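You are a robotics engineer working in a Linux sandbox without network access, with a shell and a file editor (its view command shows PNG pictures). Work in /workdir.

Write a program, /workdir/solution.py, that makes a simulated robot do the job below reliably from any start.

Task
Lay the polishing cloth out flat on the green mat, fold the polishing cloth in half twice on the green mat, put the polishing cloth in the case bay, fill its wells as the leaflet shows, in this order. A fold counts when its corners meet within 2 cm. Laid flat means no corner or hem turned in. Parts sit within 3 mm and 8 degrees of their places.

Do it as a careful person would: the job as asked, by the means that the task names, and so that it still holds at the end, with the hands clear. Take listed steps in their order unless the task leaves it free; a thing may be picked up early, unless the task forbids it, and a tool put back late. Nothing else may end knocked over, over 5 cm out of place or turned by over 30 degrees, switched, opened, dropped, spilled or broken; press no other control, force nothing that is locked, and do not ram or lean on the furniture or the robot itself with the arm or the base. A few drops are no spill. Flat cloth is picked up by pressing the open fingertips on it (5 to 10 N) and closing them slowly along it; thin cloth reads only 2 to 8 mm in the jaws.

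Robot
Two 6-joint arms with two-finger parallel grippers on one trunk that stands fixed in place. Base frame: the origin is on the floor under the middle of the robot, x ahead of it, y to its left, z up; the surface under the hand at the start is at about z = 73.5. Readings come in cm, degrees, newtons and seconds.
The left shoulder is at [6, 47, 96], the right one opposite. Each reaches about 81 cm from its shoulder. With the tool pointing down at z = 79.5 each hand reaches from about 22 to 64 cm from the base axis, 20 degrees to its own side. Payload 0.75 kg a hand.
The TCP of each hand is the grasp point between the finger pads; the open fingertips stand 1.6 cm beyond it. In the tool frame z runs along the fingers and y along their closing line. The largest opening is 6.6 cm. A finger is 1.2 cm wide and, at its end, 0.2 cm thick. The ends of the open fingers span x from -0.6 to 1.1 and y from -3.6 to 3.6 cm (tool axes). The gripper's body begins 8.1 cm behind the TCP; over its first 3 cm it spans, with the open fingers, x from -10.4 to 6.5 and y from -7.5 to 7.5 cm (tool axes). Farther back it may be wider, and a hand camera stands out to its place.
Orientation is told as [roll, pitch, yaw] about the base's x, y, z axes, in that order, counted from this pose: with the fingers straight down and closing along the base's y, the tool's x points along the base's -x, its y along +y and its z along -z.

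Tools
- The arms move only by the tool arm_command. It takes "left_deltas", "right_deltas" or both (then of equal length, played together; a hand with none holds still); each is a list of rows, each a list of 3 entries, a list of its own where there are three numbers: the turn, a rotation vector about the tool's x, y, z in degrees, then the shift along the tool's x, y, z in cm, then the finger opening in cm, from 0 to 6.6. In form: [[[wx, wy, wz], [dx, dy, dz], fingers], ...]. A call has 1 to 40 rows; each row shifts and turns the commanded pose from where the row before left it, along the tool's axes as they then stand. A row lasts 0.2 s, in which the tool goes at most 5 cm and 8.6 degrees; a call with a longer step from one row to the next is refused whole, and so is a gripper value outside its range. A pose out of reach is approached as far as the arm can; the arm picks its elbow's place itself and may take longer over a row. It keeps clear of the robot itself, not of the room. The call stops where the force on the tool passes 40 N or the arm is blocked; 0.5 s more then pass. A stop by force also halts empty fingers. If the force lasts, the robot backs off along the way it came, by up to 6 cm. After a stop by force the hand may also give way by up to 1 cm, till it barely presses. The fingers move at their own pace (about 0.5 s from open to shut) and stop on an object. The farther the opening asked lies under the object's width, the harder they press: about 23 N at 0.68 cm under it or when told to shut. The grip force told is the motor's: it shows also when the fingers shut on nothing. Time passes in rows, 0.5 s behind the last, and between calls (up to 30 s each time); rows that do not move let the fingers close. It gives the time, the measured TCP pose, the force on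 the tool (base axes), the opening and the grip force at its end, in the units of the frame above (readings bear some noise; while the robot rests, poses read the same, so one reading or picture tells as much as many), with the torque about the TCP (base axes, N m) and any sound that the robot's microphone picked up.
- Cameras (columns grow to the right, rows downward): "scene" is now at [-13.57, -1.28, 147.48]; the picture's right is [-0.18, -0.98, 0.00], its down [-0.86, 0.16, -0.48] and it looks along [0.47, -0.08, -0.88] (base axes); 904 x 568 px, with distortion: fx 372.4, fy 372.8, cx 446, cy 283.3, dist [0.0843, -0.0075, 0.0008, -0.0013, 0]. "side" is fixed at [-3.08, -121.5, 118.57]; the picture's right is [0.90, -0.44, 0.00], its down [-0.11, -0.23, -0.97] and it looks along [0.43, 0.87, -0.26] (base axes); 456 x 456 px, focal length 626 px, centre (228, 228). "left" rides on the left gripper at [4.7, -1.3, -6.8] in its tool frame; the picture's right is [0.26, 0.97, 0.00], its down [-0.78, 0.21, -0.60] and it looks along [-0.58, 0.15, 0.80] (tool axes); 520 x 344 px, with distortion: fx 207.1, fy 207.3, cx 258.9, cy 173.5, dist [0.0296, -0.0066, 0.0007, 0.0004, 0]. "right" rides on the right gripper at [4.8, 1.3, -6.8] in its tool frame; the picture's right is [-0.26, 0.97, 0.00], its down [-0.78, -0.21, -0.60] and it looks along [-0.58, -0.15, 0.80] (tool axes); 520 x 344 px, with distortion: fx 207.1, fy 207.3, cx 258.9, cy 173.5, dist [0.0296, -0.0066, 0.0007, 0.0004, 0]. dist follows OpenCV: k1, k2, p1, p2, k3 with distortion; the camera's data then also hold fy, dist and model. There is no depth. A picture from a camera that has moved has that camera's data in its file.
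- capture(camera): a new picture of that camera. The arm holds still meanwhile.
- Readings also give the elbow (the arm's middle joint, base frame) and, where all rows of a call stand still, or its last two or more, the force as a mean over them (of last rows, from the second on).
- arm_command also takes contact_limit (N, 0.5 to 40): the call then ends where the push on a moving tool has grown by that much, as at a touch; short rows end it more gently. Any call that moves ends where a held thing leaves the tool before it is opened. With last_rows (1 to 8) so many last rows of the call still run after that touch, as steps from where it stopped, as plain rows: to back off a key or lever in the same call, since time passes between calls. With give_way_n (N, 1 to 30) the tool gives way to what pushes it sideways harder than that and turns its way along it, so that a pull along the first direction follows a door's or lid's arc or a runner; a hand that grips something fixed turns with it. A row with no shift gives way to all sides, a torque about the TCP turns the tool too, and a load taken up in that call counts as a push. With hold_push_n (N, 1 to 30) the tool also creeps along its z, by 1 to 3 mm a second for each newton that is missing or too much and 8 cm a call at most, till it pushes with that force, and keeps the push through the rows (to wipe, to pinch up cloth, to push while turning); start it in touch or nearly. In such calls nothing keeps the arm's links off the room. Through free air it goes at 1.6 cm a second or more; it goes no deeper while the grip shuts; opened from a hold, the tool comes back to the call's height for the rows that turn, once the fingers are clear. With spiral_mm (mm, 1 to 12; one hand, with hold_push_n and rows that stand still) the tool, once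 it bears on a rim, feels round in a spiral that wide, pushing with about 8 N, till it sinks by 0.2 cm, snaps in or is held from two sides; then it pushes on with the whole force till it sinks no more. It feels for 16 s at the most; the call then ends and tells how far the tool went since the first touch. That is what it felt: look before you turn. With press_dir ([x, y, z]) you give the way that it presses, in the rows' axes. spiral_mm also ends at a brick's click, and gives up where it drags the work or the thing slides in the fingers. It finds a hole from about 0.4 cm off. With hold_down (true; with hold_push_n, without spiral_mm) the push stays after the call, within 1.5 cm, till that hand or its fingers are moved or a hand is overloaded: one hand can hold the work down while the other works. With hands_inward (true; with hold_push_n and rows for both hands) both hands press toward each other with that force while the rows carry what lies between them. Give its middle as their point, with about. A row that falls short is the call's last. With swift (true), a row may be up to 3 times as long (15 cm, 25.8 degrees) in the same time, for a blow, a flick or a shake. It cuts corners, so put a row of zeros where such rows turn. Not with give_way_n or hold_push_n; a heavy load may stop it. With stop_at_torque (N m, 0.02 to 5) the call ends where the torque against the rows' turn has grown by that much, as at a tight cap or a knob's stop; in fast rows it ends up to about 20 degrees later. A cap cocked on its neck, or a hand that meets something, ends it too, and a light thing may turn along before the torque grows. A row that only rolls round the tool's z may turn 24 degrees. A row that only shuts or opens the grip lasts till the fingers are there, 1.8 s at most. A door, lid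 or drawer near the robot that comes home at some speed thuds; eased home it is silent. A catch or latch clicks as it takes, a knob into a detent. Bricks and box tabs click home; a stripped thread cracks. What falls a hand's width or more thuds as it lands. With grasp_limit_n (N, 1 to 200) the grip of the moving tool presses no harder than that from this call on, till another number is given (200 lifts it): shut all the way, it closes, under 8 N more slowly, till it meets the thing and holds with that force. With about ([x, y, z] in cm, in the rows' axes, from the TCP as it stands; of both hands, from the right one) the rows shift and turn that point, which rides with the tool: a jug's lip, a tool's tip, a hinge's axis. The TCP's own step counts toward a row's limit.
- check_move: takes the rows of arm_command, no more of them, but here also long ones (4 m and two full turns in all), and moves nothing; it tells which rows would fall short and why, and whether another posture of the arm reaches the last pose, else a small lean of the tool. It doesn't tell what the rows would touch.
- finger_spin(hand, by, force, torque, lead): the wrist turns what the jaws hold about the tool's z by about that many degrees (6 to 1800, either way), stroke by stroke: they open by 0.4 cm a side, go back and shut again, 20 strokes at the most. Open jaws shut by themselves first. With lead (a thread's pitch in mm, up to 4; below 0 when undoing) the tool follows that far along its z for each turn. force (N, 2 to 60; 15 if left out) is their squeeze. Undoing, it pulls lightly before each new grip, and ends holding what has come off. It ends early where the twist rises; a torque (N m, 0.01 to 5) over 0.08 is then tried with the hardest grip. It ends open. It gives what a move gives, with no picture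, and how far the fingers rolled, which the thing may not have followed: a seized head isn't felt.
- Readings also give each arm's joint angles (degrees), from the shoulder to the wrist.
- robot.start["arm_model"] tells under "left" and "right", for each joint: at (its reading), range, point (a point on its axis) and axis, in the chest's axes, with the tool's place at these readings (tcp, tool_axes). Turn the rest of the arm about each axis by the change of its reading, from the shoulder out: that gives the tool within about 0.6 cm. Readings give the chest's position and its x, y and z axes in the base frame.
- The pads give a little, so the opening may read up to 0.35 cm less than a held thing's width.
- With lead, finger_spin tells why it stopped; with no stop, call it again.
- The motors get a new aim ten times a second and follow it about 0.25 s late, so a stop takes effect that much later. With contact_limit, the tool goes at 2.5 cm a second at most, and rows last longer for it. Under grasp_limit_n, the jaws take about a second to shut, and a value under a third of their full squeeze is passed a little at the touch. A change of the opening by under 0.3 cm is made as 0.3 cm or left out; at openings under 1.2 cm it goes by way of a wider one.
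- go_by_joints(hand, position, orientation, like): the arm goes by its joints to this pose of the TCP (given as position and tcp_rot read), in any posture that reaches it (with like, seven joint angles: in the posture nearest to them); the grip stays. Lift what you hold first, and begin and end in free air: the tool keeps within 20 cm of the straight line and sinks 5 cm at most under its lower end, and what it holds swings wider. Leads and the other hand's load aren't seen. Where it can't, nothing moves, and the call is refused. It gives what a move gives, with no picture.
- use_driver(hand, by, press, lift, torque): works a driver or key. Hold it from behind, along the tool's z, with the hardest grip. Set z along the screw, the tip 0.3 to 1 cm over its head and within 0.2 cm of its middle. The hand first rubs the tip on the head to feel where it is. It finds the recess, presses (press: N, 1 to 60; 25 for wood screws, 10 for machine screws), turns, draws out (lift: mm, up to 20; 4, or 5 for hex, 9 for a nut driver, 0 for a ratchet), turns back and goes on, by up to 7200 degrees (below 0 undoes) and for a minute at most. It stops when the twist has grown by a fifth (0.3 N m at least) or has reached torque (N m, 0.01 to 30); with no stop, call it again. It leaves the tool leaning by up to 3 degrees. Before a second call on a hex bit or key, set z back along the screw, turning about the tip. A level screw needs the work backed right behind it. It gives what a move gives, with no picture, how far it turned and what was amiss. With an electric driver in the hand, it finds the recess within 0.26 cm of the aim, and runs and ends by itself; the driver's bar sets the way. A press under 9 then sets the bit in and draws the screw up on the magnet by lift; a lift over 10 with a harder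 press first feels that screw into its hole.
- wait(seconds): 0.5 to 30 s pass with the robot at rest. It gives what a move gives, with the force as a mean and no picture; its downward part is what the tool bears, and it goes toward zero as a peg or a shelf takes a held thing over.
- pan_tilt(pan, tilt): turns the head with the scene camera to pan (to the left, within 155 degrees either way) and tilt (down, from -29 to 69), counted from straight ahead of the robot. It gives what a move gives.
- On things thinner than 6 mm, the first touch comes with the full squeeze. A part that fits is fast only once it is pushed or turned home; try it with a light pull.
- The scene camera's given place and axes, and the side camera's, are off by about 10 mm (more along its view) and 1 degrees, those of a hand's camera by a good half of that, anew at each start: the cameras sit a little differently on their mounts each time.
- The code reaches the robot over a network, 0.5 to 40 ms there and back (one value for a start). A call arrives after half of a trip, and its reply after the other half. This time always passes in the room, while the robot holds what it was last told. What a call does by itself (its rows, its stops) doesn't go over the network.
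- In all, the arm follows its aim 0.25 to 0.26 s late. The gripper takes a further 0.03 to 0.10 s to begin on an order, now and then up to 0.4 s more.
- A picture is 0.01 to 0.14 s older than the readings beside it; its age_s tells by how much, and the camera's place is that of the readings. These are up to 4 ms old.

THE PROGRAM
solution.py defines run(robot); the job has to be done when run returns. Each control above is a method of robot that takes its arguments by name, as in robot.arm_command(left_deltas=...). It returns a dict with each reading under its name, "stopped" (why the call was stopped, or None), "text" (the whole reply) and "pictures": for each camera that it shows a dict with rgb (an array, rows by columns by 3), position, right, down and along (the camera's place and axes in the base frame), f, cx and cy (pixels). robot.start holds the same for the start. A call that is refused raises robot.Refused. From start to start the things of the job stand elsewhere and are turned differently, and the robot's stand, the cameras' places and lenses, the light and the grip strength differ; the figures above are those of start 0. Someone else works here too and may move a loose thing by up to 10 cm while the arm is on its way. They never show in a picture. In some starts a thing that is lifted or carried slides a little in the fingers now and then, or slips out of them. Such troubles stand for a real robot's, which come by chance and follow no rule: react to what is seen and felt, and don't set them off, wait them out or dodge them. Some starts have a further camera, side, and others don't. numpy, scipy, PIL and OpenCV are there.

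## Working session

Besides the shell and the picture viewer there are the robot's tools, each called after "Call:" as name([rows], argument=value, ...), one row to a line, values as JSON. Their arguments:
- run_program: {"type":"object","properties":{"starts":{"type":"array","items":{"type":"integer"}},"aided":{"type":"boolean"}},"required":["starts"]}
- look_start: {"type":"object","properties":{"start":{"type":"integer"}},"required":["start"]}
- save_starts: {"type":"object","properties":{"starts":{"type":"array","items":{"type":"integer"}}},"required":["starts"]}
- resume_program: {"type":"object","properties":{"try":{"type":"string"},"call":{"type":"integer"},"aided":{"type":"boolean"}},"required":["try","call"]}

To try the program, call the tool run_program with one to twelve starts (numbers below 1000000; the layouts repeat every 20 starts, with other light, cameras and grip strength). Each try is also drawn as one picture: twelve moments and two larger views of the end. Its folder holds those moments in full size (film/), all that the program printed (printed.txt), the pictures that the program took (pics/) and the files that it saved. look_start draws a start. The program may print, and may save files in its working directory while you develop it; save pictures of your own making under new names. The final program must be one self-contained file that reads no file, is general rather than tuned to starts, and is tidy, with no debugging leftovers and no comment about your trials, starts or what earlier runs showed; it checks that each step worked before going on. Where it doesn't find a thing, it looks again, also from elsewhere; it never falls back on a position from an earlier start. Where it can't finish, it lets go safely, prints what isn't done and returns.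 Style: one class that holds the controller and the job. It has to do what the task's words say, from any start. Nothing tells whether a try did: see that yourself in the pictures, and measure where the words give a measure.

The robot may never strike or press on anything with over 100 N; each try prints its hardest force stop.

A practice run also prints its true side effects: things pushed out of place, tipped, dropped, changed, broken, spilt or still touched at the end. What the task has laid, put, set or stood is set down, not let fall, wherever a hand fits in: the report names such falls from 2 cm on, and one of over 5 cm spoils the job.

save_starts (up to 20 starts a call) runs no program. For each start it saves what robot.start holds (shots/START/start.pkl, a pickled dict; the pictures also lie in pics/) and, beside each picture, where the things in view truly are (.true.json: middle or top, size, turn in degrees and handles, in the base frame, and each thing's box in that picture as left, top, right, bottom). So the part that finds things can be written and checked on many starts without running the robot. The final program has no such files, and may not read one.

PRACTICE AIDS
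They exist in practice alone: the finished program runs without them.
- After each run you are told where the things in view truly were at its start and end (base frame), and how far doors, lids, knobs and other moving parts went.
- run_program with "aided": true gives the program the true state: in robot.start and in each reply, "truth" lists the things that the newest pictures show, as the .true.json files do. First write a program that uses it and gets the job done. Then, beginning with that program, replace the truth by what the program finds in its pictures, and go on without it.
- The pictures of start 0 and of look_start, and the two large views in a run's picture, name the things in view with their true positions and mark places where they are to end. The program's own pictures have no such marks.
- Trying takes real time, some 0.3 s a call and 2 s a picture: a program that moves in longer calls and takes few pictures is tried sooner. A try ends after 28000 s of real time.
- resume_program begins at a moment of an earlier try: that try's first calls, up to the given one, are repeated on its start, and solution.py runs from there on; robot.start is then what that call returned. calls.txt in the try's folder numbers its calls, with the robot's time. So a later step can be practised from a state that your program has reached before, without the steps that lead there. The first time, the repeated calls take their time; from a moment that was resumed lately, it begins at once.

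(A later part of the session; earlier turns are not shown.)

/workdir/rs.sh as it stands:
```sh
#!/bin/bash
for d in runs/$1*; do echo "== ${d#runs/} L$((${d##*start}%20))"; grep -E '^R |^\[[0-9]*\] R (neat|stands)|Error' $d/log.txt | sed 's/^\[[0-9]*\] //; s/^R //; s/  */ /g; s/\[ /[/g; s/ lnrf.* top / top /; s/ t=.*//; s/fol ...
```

```bash
cd /workdir; cat src/50_fold.py
```

```text
    # --------------------------------------------------------------- folding

    def level_spot(self, hand, point, yaw, least=0, skew=0, margin=2.4):
        """A pose on the mat with level fingertips, or None.

        It leans along its yaw as the reach needs, and turns up to skew away from the shoulder where that helps.
        """
        options = []
        for change in np.arange(0, skew + 1, 10):
            turned = yaw + change * np.sign(wrap(self.bearing(hand, point) - yaw))
            for lean in range(least, 43, 2):
                spot = at_height(point, MAT_Z + 0.1 + 0.49 * np.sin(np.radians(lean))), tool_axes(turned, lean)
                if self.reaches(hand, spot[0] - UP * 1.2, spot[1], margin):
                    if self.clearance(*spot, 4.8) > 0.6:
                        options.append((lean + change, spot))
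                    break
        return min(options, key=lambda option: option[0])[1] if options else None

    def look_placed(self, hand):
        """A hand's picture, with the arm's error learnt anew from the mat's edges in it."""
        camera = self.look(hand)
        change, seen = self.fit_camera(camera, self.mat_edges(), (12, 5, 2), vec(0.5, 0.5, 0.4, 1.5, 1.5, 1.5))
        if np.sort(seen.reshape(4, -1).sum(1))[1] >= 5:
            self.note_arm_error(hand, camera["read"], self.pose_behind(self.moved(camera, change)))
        return self.mounted(camera, self.true_pose(hand, *camera["read"]))

    def edge_middle(self, camera, middle, inward):
        """The middle of a full-length edge of the cloth, as this camera shows it near middle; or None.

        What the edge lacks of its length lies in waves, most of them in its far half.
        """
        outline = self.cloth_outline(camera)
        if outline is None:
            return None
        along = np.cross(UP, inward)
        along *= np.sign(along[0])
        u, v = ((outline[0][outline[1]] - middle) @ axis for axis in (along, inward))
        near = v[(abs(u) < 3) & (abs(v) < 3)]
        if len(near) < 8:
            return None
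        v = v - np.median(near)
        ends = [u[(abs(u - end * CLOTH / 2) < 3) & (v > 1.2) & (v < 4.5)] for end in (1, -1)]
        if min(len(end) for end in ends) < 6:
            return None
        far, close = (np.median(end) for end in ends)
        self.trace("edge %.2f" % (far - close), [])
        slack = max(0, CLOTH + 0.2 - (far - close))
        return middle + along * ((far + close) / 2 + slack * 0.3) + inward * np.median(near)

    def ridge_stations(self, centre, across, span, height, least=0):
        """Both hands facing each other on a ridge that runs from right to left with the heading across."""
        return {h: self.held_station(h, at_height(centre + toward(across) * SIDE[h] * span / 2, MAT_Z + height),
                                     across + 90 + 90 * SIDE[h], least) for h in HANDS}

    def edge_near(self, camera, point, inward):
        """The point moved along inward onto the cloth's edge, as this camera shows it; or None."""
        outline = self.cloth_outline(camera, point)
        if outline is None:
            return None
        u, v = ((outline[0][outline[1]] - point) @ axis for axis in (np.cross(UP, inward), inward))
        near = v[(abs(u) < 3) & (abs(v) < 2.5)]
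        return point + inward * np.median(near) if len(near) >= 8 else None

    def bare_band(self, camera, hem, across):
        """How far the upper hem lies back from the lower one: it shows as a faint step from dark to light."""
        back, aside = np.meshgrid(np.arange(0.2, 3.2, 0.05), np.arange(-1.5, 1.6, 0.1))
        points = hem - across * back[..., None] + np.cross(UP, across) * aside[..., None]
        light = np.log(self.sample(camera["rgb"], self.project(camera, points)) @ vec(1, 0.5, 0) + 5).mean(0)
        steps = light[4:] - light[:-4]
        return back[0, 1 + (steps - np.convolve(steps, np.ones(21) / 21, "same")).argmax()]

    def ridge_path(self, end, across, span, way, least):
        """The stations that hang a doubled cloth up by its ridge, swing it out and lay it, the ridge at end."""
        return [self.ridge_stations(end - toward(way) * back, across, span, height, least)
                for back, height in ((13, 17), (19, 15.5), (11, 8.3), (5, 3.5), (0, 1.2))]

    def strip_spots(self, hem, fold, far):
        """Where to take the once folded cloth, with the hand far on the lower hem and the other one near the fold.

        Gives (effort, {hand: spot}); the effort is endless where the hands do not get there together.
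        """
        across, near = heading(hem - fold), OTHER[far]
        first = self.level_spot(far, hem - toward(across) * 0.1, across, 0, 0, 1.7)
        options = [(np.inf, None)]
        for skew in (0, 10, 20, 30, 45) if first else ():
            for least in range(18, 43, 4):
                second = self.level_spot(near, fold + toward(across) * 0.62, across - SIDE[near] * skew, least, 0, 1.7)
                apart = self.hands_apart(first, second) if second else 0
                if apart > 2:
                    effort = lean_of(first[1]) + skew + lean_of(second[1]) / 2 + 12 * max(0, 3 - apart) + 8 * (far == "right")
                    options.append((effort, {far: first, near: second}))
        return min(options, key=lambda option: option[0])

    def take_sides(self, sight):
        """Pinch the flat cloth at the middles of its side hems; True if both hold."""
        middles = {h: (self.box_corner(sight, 45 * SIDE[h])["tip"] + self.box_corner(sight, 135 * SIDE[h])["tip"]) / 2
                   for h in HANDS}
        inward = {h: unit(middles[OTHER[h]] - middles[h]) for h in HANDS}
        for force in (15, 17):
            self.approach({h: (p + UP * 14, self.leaning(h, p + UP * 14, heading(inward[h]))) for h, p in middles.items()}, OPEN)
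            spots = {}
            for h in middles:
                middle = self.edge_middle(self.look_placed(h), middles[h], inward[h])
                middle = middles[h] if middle is None else middle
                spots[h] = self.level_spot(h, middle + inward[h] * 1.2, heading(inward[h]) - 13, 0, 30)
                self.grip_turn[h] = 0
            if None in spots.values():
                return False
            self.approach({h: (point + UP * 4, axes) for h, (point, axes) in spots.items()}, 4.8)
            if self.pinch(spots, force):
                return True
            middles = {h: middles[h] for h in HANDS if not self.holds(h)}
        return False

    def fold_once(self, sight):
        """Lift the flat cloth by the middles of its side hems and lay it down doubled; True if it was laid."""
        if not self.take_sides(sight):
            return False
        left, right = (self.pose(h)[0] for h in HANDS)
        span, centre, across = self.hand_gap(), (left + right) / 2, left - right

        def path(end, span):
            stations = self.ridge_path(end, 90, span, 180, 20)
            return stations[:-1] + [self.ridge_stations(end, 90, span, 1.0)]

        def cost(end):
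            effort = min(self.strip_spots(end + vec(13.8, 0, 0), end - vec(1.4, 0, 0), h)[0] for h in HANDS)
            off = abs(end[1] - self.mat[1])
            return min(effort, 200) + off + max(0, off - 3) * 8 + 40 * max(0, 1 - self.room_along(path(end, span + 0.5)))

        end = min((vec(max(self.mat[0] - 16.6, 32), self.mat[1] + y, MAT_Z) for y in (-3.6, -3, -2, -1, 0, 1, 2, 3, 3.6)), key=cost)
        self.trace("strip at %s cost %.0f" % (end - self.mat, cost(end)), [])
        if not self.carry([self.ridge_stations(centre, heading(across), span, z) for z in (8, 17)] + path(end, span)[:1], 1.7):
            return False
        span = self.draw_taut(lambda span: path(end, span)[0], span, span + 6, 1.9)
        if not (self.holds_all() and self.carry(path(end, span)[1:], 3.5)):
            return False
        self.trace("laid", HANDS)
        self.let_go(*HANDS)
        return True

    def take_strip(self, sight):
        """Pinch the once folded cloth across its middle; gives the heading from its fold to its hems, or None.

        A pinch takes one layer only, so the upper hem is first stroked back to bare the lower one, on which it rides.
        """
        hem, fold = ((self.box_corner(sight, way)["tip"] + self.box_corner(sight, -way)["tip"]) / 2 for way in (45, 135))
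        across, far = unit(hem - fold), min(HANDS, key=lambda h: self.strip_spots(hem, fold, h)[0])
        near, spots = OTHER[far], self.strip_spots(hem, fold, far)[1]
        if spots is None:
            return None

        def hover(hand, height, back=0.0, aside=0.0, opening=None):
            point = spots[hand][0] + UP * height - across * back + np.cross(UP, across) * SIDE[hand] * aside
            return {hand: (point, spots[hand][1], opening)}

        self.approach({h: hover(h, 13, 5)[h][:2] for h in HANDS}, OPEN)
        for h in HANDS:
            self.look_placed(h)
        self.trace("far %s scene %s %s" % (far, hem - self.mat, fold - self.mat), [])
        bare = 0
        for _ in range(3):
            self.play(self.route([{**hover(far, 4, bare + 1.3, 0, 4.6), **hover(near, 7, 3, 11, 4.3)}], 3))
            self.touch_down({far: hover(far, 0, bare + 1.3)[far][:2]})
            self.slide({far: self.pose(far)[0] - across * (1.85 - bare * 0.7)})
            self.lift_off(far)
            self.play(self.route([hover(far, 4, opening=4.3)] * 3, 3))
            camera = self.look(far)
            hem = self.edge_near(camera, hem, across)
            if hem is None:
                return None
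            bare = self.bare_band(camera, hem, across)
            self.trace("R bare %.2f" % bare, [])
            if bare > 0.85:
                break
        self.play(self.route([hover(near, 4)] * 3, 3))
        fold = self.edge_near(self.look(near), fold, across)
        if fold is None:
            return None
        spots = self.strip_spots(hem, fold, far)[1] or spots
        self.trace("hem %s fold %s width %.2f" % (hem - self.mat, fold - self.mat, (hem - fold) @ across), [])
        if not self.pinch(spots, 13, 0.2) and self.lenience:
            again = {h: spot for h, spot in spots.items() if not self.holds(h)}
            self.play(self.route([{h: (point + UP * 4, axes, 4.3) for h, (point, axes) in again.items()}] * 3, 3))
            for h, (point, axes) in again.items():
                edge = self.edge_near(self.look(h), hem if h == far else fold, across)
                if edge is not None:
                    again[h] = (at_height(edge + across * (-0.25 if h == far else 0.75), point[2]), axes)
            if not self.pinch(again, 15, 0.2):
                return None
        both_layers = self.reading[near + "_opening"] > 0.215
        return heading(across) if self.holds_all() and (both_layers or self.lenience) else None

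    def fold_again(self, sight):
        """Hang the once folded cloth up by its middle and lay it down with the new fold toward the case."""
        taken = self.take_strip(sight)
        if taken is None:
            return False
        held = {h: self.aim(h) for h in HANDS}
        middle = (held["left"][0] + held["right"][0]) / 2
        self.trace("apart %.1f" % self.hands_apart(held["left"], held["right"]), HANDS)

        def poses(centre, across, z, wish=0):
            rotation, way = turn(UP * (across - taken)), {}
            for h, (point, axes) in held.items():
                point = at_height(centre, MAT_Z + z) + rotation @ at_height(point - middle, 0)
                rolls = sorted(range(-45, 46, 3), key=lambda roll: abs(roll - wish))
                rolled = (turn(toward(across) * roll) @ rotation @ axes for roll in rolls)
                way[h] = (point, next((axes for axes in rolled if self.reaches(h, point, axes, 1.7)), None), None)
            return way

        def possible(ways):
            return all(all(way[h][1] is not None for h in HANDS) and self.hands_apart(*(way[h][:2] for h in HANDS)) > 1
                       for way in ways)

        def path(end, across):
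            return [poses(end + toward(across + 90) * back, across, z, ROLL * share)
                    for back, z, share in ((13, 18.5, 0), (18, 16.5, 0), (10.5, 8.3, 0.5), (5, 3.5, 1), (0, 1.4, 1))]

        def cost(place):
            end, across = place
            square = np.array([end + toward(across) * side + toward(across + 90) * back for side in (-8, 8) for back in (-0.5, 15.2)])
            if np.abs((square - self.mat) @ self.mat_axes)[:, :2].max() > MAT / 2 - 0.2:
                return np.inf
            last = poses(end, across, 1.4, ROLL)
            if not possible([last]) or self.level_spot("right", end + toward(across + 90) * 1.5, across, 0, 10) is None:
                return np.inf
            room = min(self.clearance(*last[h][:2], 3) for h in HANDS)
            rolls = [rotvec(last[h][1] @ (turn(UP * (across - taken)) @ held[h][1]).T) @ toward(across) for h in HANDS]
            self.rolls = rolls
            return (abs(across) / 5 + (ROLL - min(rolls)) / 6
                    - (end - self.mat) @ vec(0.4, 0.1, 0) + 40 * max(0, 1 - room))

        places = [(self.on_mat(x, y), across) for x in np.arange(-9, 1, 1.5) for y in range(-14, 3, 2) for across in (-15, 0, 15, 30, 45)]
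        place = next((place for place in sorted(places, key=cost) if cost(place) < np.inf and possible(path(*place))), None)
        if place is None:
            return False
        ways, hung = path(*place), poses(middle, taken, 17.5)
        self.trace("R square at %s %d cost %.0f rolls %s" % (place[0] - self.mat, place[1], cost(place), np.round(self.rolls)), [])
        if not self.play(self.route([poses(middle, taken, 8), hung], 1.5)):
            return False
        self.across = taken
        self.peek('hung')
        if not (self.play(self.route(ways[:1], 2)) and self.holds_all() and self.play(self.route(ways[1:], 3))):
            return False
        for _ in range(2):
            self.steer({h: ways[-1][h][:2] for h in HANDS})
        self.across = place[1]
        self.trace("laid", HANDS)
        self.peek('laid')
        self.let_go(*HANDS, opening=1.4, away=toward(place[1] - 90) * 2.3 + UP * 0.8)
        self.fold_heading = place[1] - 90
        return True

    def take_fold(self, sight, bite):
        """Pinch the folded cloth bite deep at the middle of its last fold; gives (that middle, inward), or None.

        A pinch that misses the inner layer has only pulled at the top one, which is then stroked back.
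        """
        ends = [self.box_corner(sight, self.fold_heading + way)["tip"] for way in (45, -45)]
        middle, yaw = (ends[0] + ends[1]) / 2, heading(ends[0] - ends[1])
        inward = toward(yaw + 90)
        spot = self.level_spot("right", middle + inward * 0.7, yaw, 0, 10)
        if spot is None:
            return None
        self.approach({"right": (middle + UP * 7, spot[1])}, OPEN)
        middle = self.edge_near(self.look_placed("right"), middle, inward)
        spot = None if middle is None else self.level_spot("right", middle + inward * (bite - 0.6) / 2, yaw, 0, 10)
        if spot is None:
            return None
        self.approach({"right": (spot[0] + UP * 4.5, spot[1])}, bite + 0.6)
        if self.pinch({"right": spot}, 15) and self.reading["right_opening"] > 0.26 - 0.04 * self.lenience:
            self.grip_turn["right"] = yaw_of(spot[1]) - heading(inward)
            return middle, inward
        self.put_down()
        for hand in HANDS[::-1]:
            stroke = self.stroke_between(hand, *(at_height(middle + inward * inset, MAT_Z) for inset in (9, 10.4)))
            if stroke:
                if hand == "left":
                    self.park("right")
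                self.stroke({hand: stroke})
                break
        return None

    def stow_cloth(self, sight, bite):
        """Pinch the folded cloth's last fold and draw it over the case's rim into the bay."""
        if not (self.survey() and self.place_by_case()):
            return False
        hand, case_error = "right", self.arm_errors["right"][-1]
        taken = self.take_fold(sight, bite)
        if taken is None:
            return False
        self.arm_errors[hand].append(case_error)
        tail, stations = taken[0] + taken[1] * 11, []
        for x, y, z in ((4.5, 14, 4.5), (3.5, 7, 4.5), (1.8, 0, 4.5), (1.2, -4, 3), (1, -6.8, 2)):
            point = at_height(self.bay() + vec(x, y, 0), MAT_Z + z)
            while self.leaning(hand, point - UP, None) is None or lean_of(self.leaning(hand, point - UP, None)) > 40:
                point = point - toward(self.bearing(hand, point)) * 0.5
            tail = point + unit(at_height(tail - point, 0)) * 11
            stations.append({hand: self.held_station(hand, point, heading(tail - point))})
        if not self.carry(stations, 1.5):
            return False
        self.steer({hand: (point, self.aim(hand)[1])})
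        self.trace("laid", [hand])
        self.let_go(hand, opening=3)
        self.fold_heading = -90
        return True
```

```bash
cd /workdir; cat src/45_flat.py
```

```text
    # ----------------------------------------------------- laying it out flat

    def laying_line(self):
        """The y at which to lay the cloth, and the x up to which the hands then reach its far corners."""
        def rated(y):
            spot = self.corner_spot("right", {"tip": vec(self.mat[0] - 15.5, y - 15.5, MAT_Z), "yaw": 45}, INSET)
            x = self.farthest_hem(y)
            return (abs(y - self.mat[1]) + 4 * max(0, self.mat[0] + 12.5 - x)
                    + (20 if spot is None else abs(wrap(yaw_of(spot[1]) - 45, 180)) / 10)), y, x

        self.line = self.line or min(map(rated, self.mat[1] + np.arange(-2.4, 2.5, 0.8)))[1:]
        return self.line

    def farthest_hem(self, y):
        """The x up to which both hands can stroke out the far corners of a cloth whose middle is at y."""
        for x in self.mat[0] + np.arange(13, -2, -0.5):
            points = {h: vec(x - 0.9, y + SIDE[h] * (CLOTH / 2 - 0.9), MAT_Z) for h in HANDS}
            if all(self.stroke_between(h, point, point) for h, point in points.items()):
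                break
        return x

    def square_corners(self, sight):
        """The corners of a cloth that lies about square: far left, near left, near right, far right."""
        return [self.box_corner(sight, way) for way in (45, 135, 225, 315)]

    def is_flat(self, sight, lenience=0):
        corners = self.square_corners(sight)
        tips = np.array([c["tip"] for c in corners])
        hems = norm(tips - np.roll(tips, 1, 0))
        self.trace("flat? area %.0f hems %s angles %s blunt %s over %.1f" % (sight["area"], hems.round(1), np.round([c["angle"] for c in corners]), np.round([c["blunt"] for c in corners], 1), self.overhang(sight)), [])
        return (sight["area"] > 862 - 15 * lenience and hems.min() > 28.5 - lenience / 2
                and all(60 < c["angle"] < 105 and c["blunt"] < 0.8 + lenience / 4 for c in corners)
                and self.overhang(sight) < 0.6 + lenience and abs(wrap(heading(tips[0] - tips[1]))) < 15)

    def is_nearly_flat(self, sight, pulled):
        """Whether pulling the far corners would do: they lie a little short, or the whole cloth lies too near."""
        corners = self.square_corners(sight)
        tips = np.array([c["tip"] for c in corners])
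        hanging = tips[:, 0] < self.mat[0] - TABLE_EDGE + 1.5
        if hanging.any() and sight["area"] > max(600, 0.74 * np.prod(sight["sides"])):
            return True
        return (sight["area"] > (0.85 * np.prod(sight["sides"]) if hanging.any() else 740)
                and norm(tips - np.roll(tips, 1, 0))[[0, 2]].min() > 24.5
                and tips[[0, 3], 0].min() > min(self.mat[0] + 3.5, self.laying_line()[1] - 5)
                and all(hanging[i] or self.corner_doubt(corners[i]) < 1.5 for i in (1, 2))
                and all(self.own_doubt(c) < 2.5 and not (pulled and c["angle"] > 105) for c in corners[::3]))

    def held_doubts(self, corner):
        """The doubts with which this corner was taken, if a hand has just let go of it."""
        return [doubt for point, doubt in self.let_go_at if norm((corner["tip"] - point)[:2]) < 3.2]

    def tries_at(self, corner):
        return sum(norm(corner["tip"] - tip) < 1.5 for tip in self.tried)

    def own_doubt(self, corner):
        """Like corner_doubt, but a good corner stays trusted however the fingers have bent it."""
        return min([self.corner_doubt(corner), 4] + [max(doubt, 0.9) for doubt in self.held_doubts(corner)])

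    def drawing_goal(self):
        return vec(np.clip(self.mat[0] - 13, 34, 39), np.clip(self.mat[1] - 12, -5, 4), MAT_Z)

    def drag(self, hand, lift):
        """Bring the held corner down at the drawing goal, so that the cloth trails behind it.

        With lift, the cloth is first hung up and taken out over the mat.
        """
        goal = self.drawing_goal()
        if lift:
            point, yaw, _ = self.station(hand)
            run = self.on_mat(11, TABLE_END - 3) - goal if hand == "left" else vec(17, 14, 0)
            height = 36 if hand == "left" else 42
            tops = [goal + UP * height + run * share for share in np.arange(1, 0, -0.1)]
            top = next((p for p in tops if self.leaning(hand, p + toward(45) * 2, yaw, 30) is not None), tops[-1])
            self.carry([{hand: (at_height(point, MAT_Z + height), yaw, 0)}, {hand: (top, yaw, 30)}])
        back = heading(self.aim(hand)[0] - goal)
        self.carry([{hand: self.held_station(hand, at_height(goal + toward(back) * gap, z), back)}
                    for gap, z in ((6, MAT_Z + 3), (2.5, MAT_Z + 0.8), (0, MAT_Z + 0.3))])
        self.trace("dragged", [hand])

    def draw_out(self, sight):
        """Draw the cloth across the mat by one corner, which straightens the hems that meet there.

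        Best is a corner that points at the goal from afar, since the rest then stays behind and opens out.
        """
        goal = self.drawing_goal()

        def must_lift(hand, corner):
            way = corner["tip"] - goal
            return hand == "right" or norm(way) < 12 or abs(wrap(heading(way) - corner["yaw"])) > 110

        def cost(option):
            hand, c = option
            place = 5 if must_lift(hand, c) else max(0, (c["tip"] - goal) @ vec(1, 0.8, 0) - 14) / 6
            return min(self.corner_doubt(c), 4) + (hand == "right") + 3 * self.tries_at(c) + place

        options = [(h, c) for c in sight["corners"] for h in HANDS if self.corner_spot(h, c, INSET)]
        if not options or self.surface(sight["outline"].mean(0)) == FLOOR_Z:
            return self.open_square(sight)
        hand, corner = min(options, key=cost)
        self.trace("draw out %s" % (corner["tip"] - self.mat), [])
        if self.take_corners({hand: corner}):
            self.drag(hand, must_lift(hand, corner))

    def hem_to_take(self, sight, wish, weight):
        """The two corners that look most like the ends of one hem: (cost, corners, way); or None.

        The way is 1 where the cloth lies ahead of that hem and -1 where behind; one against the wish costs weight.
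        """
        options = []
        for left, right in permutations(sight["corners"], 2):
            hem = left["tip"] - right["tip"]
            if norm(hem) < 16 or abs(wrap(heading(hem) - 90)) > 75:
                continue
            line = right["tip"] + hem * np.linspace(0.1, 0.9, 9)[:, None]
            astray = norm(line[:, None] - sight["outline"]).min(1).max()
            way = -np.sign(np.cross(hem, sight["outline"].mean(0) - right["tip"])[2])
            cost = (sum(self.own_doubt(c) + 2 * self.tries_at(c) for c in (left, right)) + astray / 4
                    + max((28.5 - norm(hem)) / 3, min((norm(hem) - 29.5) * 1.2, 5), 0) + weight * (way != wish)
                    + 1.5 * (not self.held_doubts(left) + self.held_doubts(right)))
            options.append((cost, {"left": left, "right": right}, way))
        options.sort(key=lambda option: option[0])
        return next((option for option in options if self.corner_spots(option[1], TIP_INSET)), None)

    def hem_stations(self, x, y, height, span, way, least=0):
        """Both hands on a hem that lies across at x, with the cloth toward way (1 ahead, -1 behind).

        A span wider than a hem reaches out to the left, away from the parts.
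        """
        y += max(0, span - CLOTH) / 2
        return {h: self.held_station(h, vec(x, y + SIDE[h] * span / 2, MAT_Z + height), -SIDE[h] * (90 - 45 * way),
                                     least) for h in HANDS}

    def laying_path(self, span, way):
        """The stations that lay the cloth down from its hanging height, trailing toward way; or None.

        Trailing behind, it is let down beside the table and drawn up over the edge, which smooths it. Trailing
        ahead, it is swung out and drawn a long way, which unrolls whatever is turned under.
        """
        (y, farthest), height, x = self.laying_line(), CLOTH + 4 + 1.5 * way, self.mat[0]
        far, brink = min(x + 10.5, farthest - 2), x - TABLE_EDGE - 4
        nearest = next(at for at in np.arange(TRUNK_X + 1, x, 0.5)
                       if all(self.leaning(h, vec(at - 0.5, y + SIDE[h] * 14, MAT_Z + 1)) is not None for h in HANDS))
        for short in np.arange(0, 15, 0.5):
            if way < 0:
                steps = ((x - 14, height, 25), (brink, height, 10), (brink, 20, 0), (brink + 12, 10, 0),
                         (far - short - 9, 3.5, 0), (far - short + 0.3, 1.8, 0), (far - short, 0.3, 0))
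            else:
                out = x + 15 - short
                near = max(nearest, brink + 6.5 - 2 * max(0, short - 1.5))
                steps = ((out - 12, height, 25), (out, height, 25), (out - 10, 26, 20), (near + 8, 10, 0),
                         (near + 2, 4, 0), (near, 1.2, 0))
            path = [self.hem_stations(at, y, z, span, way, lean) for at, z, lean in steps]
            if self.ways_along(path[:2], 1) and self.ways_along(path[-2:], 1) and self.ways_along(path, 2):
                return path
        return None

    def lay_out(self, corners, way):
        """Hang the cloth from two corners and lay it down trailing toward way; gives the way it was laid, or 0.

        Where they prove not to be the ends of a hem, it is drawn over the table's edge to bare true corners.
        """
        path = self.take_corners(corners, TIP_INSET) and self.laying_path(CLOTH - 1, way)
        if not path:
            return 0
        x, y, height = (path[0]["left"][0] + path[0]["right"][0]) / 2 - UP * (MAT_Z - 0.5)
        lifted = {h: (point + UP * 4, yaw, lean) for h, (point, yaw, lean) in zip(HANDS, map(self.station, HANDS))}
        gap = min(self.hand_gap() - 0.5, 25.5)
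        if not (self.carry([lifted, self.hem_stations(x, y, CLOTH - 7, min(gap, 24), way, 25)], 3.5)
                and self.carry([self.hem_stations(x, y, height, gap, way, 25)], 1.4)):
            return 0
        span = self.draw_taut(lambda span: self.hem_stations(x, y, height, span, way, 25), gap + 1, 41.5, 3.45 + 0.35 * way)
        self.trace("hang %.1f way %d" % (span, way), HANDS)
        way = way if 25 < span < 31.5 else -1
        path = self.holds_all() and self.laying_path(span + 0.8, way)
        legs = path and (((path[:3], 3), (path[3:], 2.2)) if way < 0 else ((path[:1], 1), (path[1:3], 4.6), (path[3:], 2.2)))
        if not (legs and all(self.carry(*leg) and self.holds_all() for leg in legs)):
            return 0
        self.trace("laid", HANDS)
        self.let_go(*HANDS, opening=3.6)
        return way

    def stroke_between(self, hand, start, end):
        """How the shut fingertips can stroke the mat from start to end: (start, axes, end); or None."""
        far = max(start, end, key=lambda p: norm(p - self.shoulder[hand])) - UP * 1.2
        out = self.bearing(hand, far)
        for change in sorted(range(-90, 91, 30), key=abs):
            leaning = [turn(toward(out - 90) * lean) @ tool_axes(out + change) for lean in range(0, 47, 3)]
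            leaning = [axes for axes in leaning if self.reaches(hand, far, axes, 1.5)]
            axes = next((axes for margin in (4, 2.5, 1.5) for axes in leaning if self.reaches(hand, far, axes, margin)), None)
            if axes is not None and min(self.clearance(p, axes, 0) for p in (start, end)) > 0.8:
                return start + UP * (0.1 + 0.49 * np.sin(np.radians(lean_of(axes)))), axes, end
        return None

    def corner_stroke(self, hand, corner, near, goal):
        """The stroke (start, axes, end) that brings a far corner to goal; None if there is none.

        Where the corner is out of reach, the fingertips push it ahead from a place on the side hem toward near.
        """
        inward = toward(-135 * SIDE[hand]) * 1.3
        for back, short in [(0, 0), (0, 0.4), (0, 0.8)] + [(back, 0.4) for back in np.arange(1.5, 20, 1.5)]:
            aside = vec(0, -SIDE[hand] * min(back / 10, 0.7), 0)
            start = inward + aside + unit(near - corner["tip"]) * back if back else toward(corner["yaw"]) * 1.3
            stroke = self.stroke_between(hand, at_height(corner["tip"] + start, MAT_Z),
                                         goal + inward + aside - vec(back + short, 0, 0))
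            if stroke is not None:
                return stroke
        return None

    def stroke(self, plan):
        """Press the shut fingertips on the cloth and slide them along {hand: (start, axes, end)}."""
        self.approach({h: (point + UP * 4.5, axes) for h, (point, axes, _) in plan.items()}, 0)
        self.touch_down({h: plan[h][:2] for h in plan})
        self.correct_touch({h: plan[h][:2] for h in plan}, 0.45)
        self.slide({h: plan[h][2] for h in plan})
        self.lift_off(*plan)

    def stroke_corners(self, corners, stroke_for):
        """Look closely at {hand: corner}, then stroke each as stroke_for(hand, corner) plans it."""
        plan = {h: stroke_for(h, corners[h]) for h in HANDS}
        if None in plan.values():
            return
        self.approach({h: (point + UP * 6, axes) for h, (point, axes, _) in plan.items()}, OPEN)
        corners = {h: self.corner_from_hand(h, corners[h]) for h in HANDS}
        if None not in corners.values():
            plan = {h: stroke_for(h, corners[h]) or plan[h] for h in HANDS}
            self.trace("strokes %s" % [((p - self.mat)[:2].round(1), (e - self.mat)[:2].round(1)) for p, _, e in plan.values()], [])
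            self.stroke(plan)

    def pull_corners(self, sight):
        """Stroke the far corners out to where they belong, which draws the whole cloth onto the mat.

        Where that is out of reach, corners that have just been let go are first smoothed as far as the hands get.
        """
        far_left, near_left, near_right, far_right = self.square_corners(sight)
        near = {"left": near_left["tip"], "right": near_right["tip"]}
        middle = vec(np.clip(max(tip[0] for tip in near.values()) + CLOTH + 0.2, self.mat[0] + 12.4, self.mat[0] + 17),
                     np.clip((near["left"] + near["right"])[1] / 2, self.mat[1] - 2.4, self.mat[1] + 2), MAT_Z)
        if self.held_doubts(far_right) and self.laying_line()[1] < self.mat[0] + 12:
            middle[:2] = self.laying_line()[::-1]
        self.let_go_at = []
        corners = {h: dict(corner, tip=min(sight["outline"], key=lambda p: norm(p - corner["tip"])))
                   for h, corner in zip(HANDS, (far_left, far_right))}
        self.stroke_corners(corners, lambda h, corner: self.corner_stroke(
            h, corner, near[h], middle + vec(0, SIDE[h] * (CLOTH / 2 + 0.1), 0)))

    def is_rucked(self, sight):
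        """Whether the far corners have been pushed far enough, but the near ones have followed too far."""
        tips = np.array([corner["tip"] for corner in self.square_corners(sight)]) - self.mat
        return (self.laying_line()[1] < self.mat[0] + 12 and tips[::3, 0].min() > 11
                and norm(tips[::3] - tips[1:3]).min() < CLOTH - 1.4)

    def draw_back(self, sight):
        """Stroke the near corners back, which takes the ruck out."""
        far_left, near_left, near_right, far_right = self.square_corners(sight)
        goals = {"left": far_left["tip"] - vec(CLOTH, 0, 0), "right": far_right["tip"] - vec(CLOTH, 0, 0)}
        self.stroke_corners({"left": near_left, "right": near_right}, lambda h, corner: self.stroke_between(
            h, *(at_height(tip + toward(-45 * SIDE[h]) * 1.8, MAT_Z) for tip in (corner["tip"], goals[h]))))

    def spread_sides(self, sight):
        """Stroke the side hems apart a little behind the far corners, which opens the pleats left by the fingers."""
        far_left, near_left, near_right, far_right = (corner["tip"] for corner in self.square_corners(sight))
        across = unit(near_left - near_right)

        def strokes(edges):
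            plan = {}
            for h, edge in edges.items():
                start = at_height(edge - across * SIDE[h] * 1.3, MAT_Z)
                end = start + across * (((near_left + near_right) / 2 - start) @ across + SIDE[h] * (CLOTH / 2 - 0.9))
                plan[h] = self.stroke_between(h, start, end)
            return None if None in plan.values() else plan

        places = [{"left": far_left + unit(near_left - far_left) * back, "right": far_right + unit(near_right - far_right) * back}
                  for back in (6, 7.5, 4.5, 9, 11)]
        edges = next(filter(strokes, places), None)
        if edges is None:
            return
        self.approach({h: (point + UP * 6, axes) for h, (point, axes, _) in strokes(edges).items()}, OPEN)
        found = {h: self.edge_near(self.look_placed(h), edges[h], -across * SIDE[h]) for h in HANDS}
        if all(edge is not None for edge in found.values()):
            plan = strokes(found) or strokes(edges)
            if plan:
                self.trace("spread %s" % [((p - self.mat)[:2].round(1), (e - self.mat)[:2].round(1)) for p, _, e in plan.values()], [])
                self.stroke(plan)

    def open_strip(self, sight):
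        """Stroke a once folded cloth's upper corners back and lay it out by the lower ones; gives as lay_out does."""
        corners = {h: self.box_corner(sight, 45 * SIDE[h]) for h in HANDS}
        plan = {h: self.stroke_between(h, *(at_height(corners[h]["tip"] + toward(-135 * SIDE[h]) * inset, MAT_Z)
                                            for inset in (3, 6.8))) for h in HANDS}
        if None not in plan.values():
            self.stroke(plan)
        return self.lay_out(corners, -1)

    def open_square(self, sight):
        """Hang a twice folded cloth up, best by the top layer of its open corner, and draw it out."""
        corners = sorted((self.box_corner(sight, self.fold_heading + way) for way in (135, 225, 45, 315)), key=self.tries_at)
        for corner, inset, hand in product(corners, (2.3, 3.5, 5, 8, 11), HANDS):
            if all(self.corner_spot(hand, corner, inset + more) for more in (0, 0.8)):
                if self.take_corners({hand: corner}, inset):
                    self.drag(hand, True)
                return

    def unfold(self, sight):
        """Open a cloth that lies folded; gives the way that it was laid out, or 0."""
        laid = 0
        if sight["area"] < 330:
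            self.open_square(sight)
        elif sight["sides"][0] < 19.5 and np.ptp(sight["outline"][:, 0]) < 21:
            laid = self.open_strip(sight)
        self.put_down()
        return laid

    def smooth(self, laid, lenience):
        """Stroke the cloth for as long as it is nearly flat and gains by it; gives (the last sight, whether to stop there)."""
        scores, pulls = [], 0
        while True:
            sight = self.see_cloth()
            if sight is None or self.is_flat(sight, min(lenience + max(0, pulls - 1) / 2, 1.5)):
                return sight, True
            scores.append(sight["area"] - 15 * max(0, self.overhang(sight)))
            if sum(np.diff(scores) < 8) > 2 or len(scores) > 8 or not self.is_nearly_flat(sight, pulls):
                return sight, False
            if laid and min(c["angle"] for c in self.square_corners(sight)[::3]) < 77:
                laid = 0
                self.spread_sides(sight)
            elif self.is_rucked(sight):
                self.draw_back(sight)
            else:
                pulls += 1
                self.pull_corners(sight)

    def lay_flat(self, laid):
        """Lay the cloth out till it is seen to lie flat on the mat; gives that sight, or None.

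        laid is the way that it has just been laid out, or 0.
        """
        ways = [laid]
        for attempt in range(LAYINGS):
            sight, over = self.smooth(ways[-1], attempt // 4 / 2)
            if over:
                return sight
            hem = self.hem_to_take(sight, -ways[-1] or -1, 6 if ways[-1] else 2)
            self.trace("hem %s" % (hem and (round(hem[0], 1), hem[2]),), [])
            if hem and hem[0] < (13 if self.tried else 2.5) and ways[-2:] != [hem[2]] * 2:
                ways.append(self.lay_out(*hem[1:]))
            else:
                ways.append(0)
                self.draw_out(sight)
            self.put_down()
        return None
```

```bash
cd /workdir; ./rs.sh 108 400 | sed 's/T sh[^|]*|[^|]*|[^;]*//g' | cut -c1-700
```

```text
== 108_start620 L0
draw; A@97/28.9; spread; flat@129 a869 top 1.0 over 0.3 #3; F1 0.30/0.24 a444 [15.3 30.4] @162 #4; ; ; ;  [stops f0 l2 s0]
== 108_start621 L1
draw; A@109/28.0; spread; pull; pull; back; pull; B@296/28.5; B@342/26.6; pull; draw; timeout;  [stops f1 l0 s0]
== 108_start622 L2
draw; A@94/30.0; spread; pull; flat@158 a871 top 0.5 over -1.8 #4; F1 0.27/0.27 a449 [15.3 30.1] @192 #5; ; ; ; timeout;  [stops f0 l3 s0]
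== 108_start624 L4
draw; A@105/28.4; spread; flat@138 a868 top 1.0 over -0.6 #3; F1 0.23/0.26 a442 [15.1 30.1] @172 #4; ; ; ;  [stops f1 l1 s0]
== 108_start625 L5
draw; A@119/28.9; spread; pull; pull; B@251/28.6; pull; pull; back; pull; back; flat@391 a863 top 1.0 over -2.1 #11;  [stops f3 l0 s0]
== 108_start626 L6
draw; A@92/29.1; pull; pull; flat@146 a871 top 0.4 over -2.2 #4; F1 0.21 a448 [15.9 31.1] @191 #5; ; ; ; timeout;  [stops f0 l2 s0]
== 108_start628 L8
draw; A@94/29.1; spread; flat@127 a863 top 0.6 over 0.1 #3; F1 0.23 a439 [15.2 30. ] @174 #4; ; ; ;  [stops f0 l1 s0]
== 108_start630 L10
draw; A@95/28.5; spread; flat@134 a863 top 0.8 over -0.2 #3; F1 0.26/0.28 a442 [15.3 30.3] @167 #4; ; ; ;  [stops f0 l1 s9]
== 108_start636 L16
draw; A@99/28.6; spread; flat@131 a868 top 0.9 over -0.4 #3; F1 0.27/0.20 a445 [15.1 30.3] @165 #4; ; ; ; timeout;  [stops f1 l1 s0]
== 108_start638 L18
draw; A@94/28.3; spread; flat@128 a871 top 1.1 over 0.2 #3; F1 0.29/0.22 a448 [15.5 30.2] @162 #4; ; ; ; timeout;  [stops f1 l1 s2]
== 108_start640 L0
draw; A@100/28.4; spread; flat@133 a870 top 0.7 over -0.6 #3; F1 0.22/0.22 a443 [15. 30.2] @167 #4; ; ; ;  [stops f1 l2 s0]
== 108_start646 L6
draw; A@94/29.3; pull; flat@131 a869 top 0.8 over -0.8 #3; F1 0.26/0.22 a438 [14.9 30.2] @164 #4; ; ; ;  [stops f0 l3 s0]
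```

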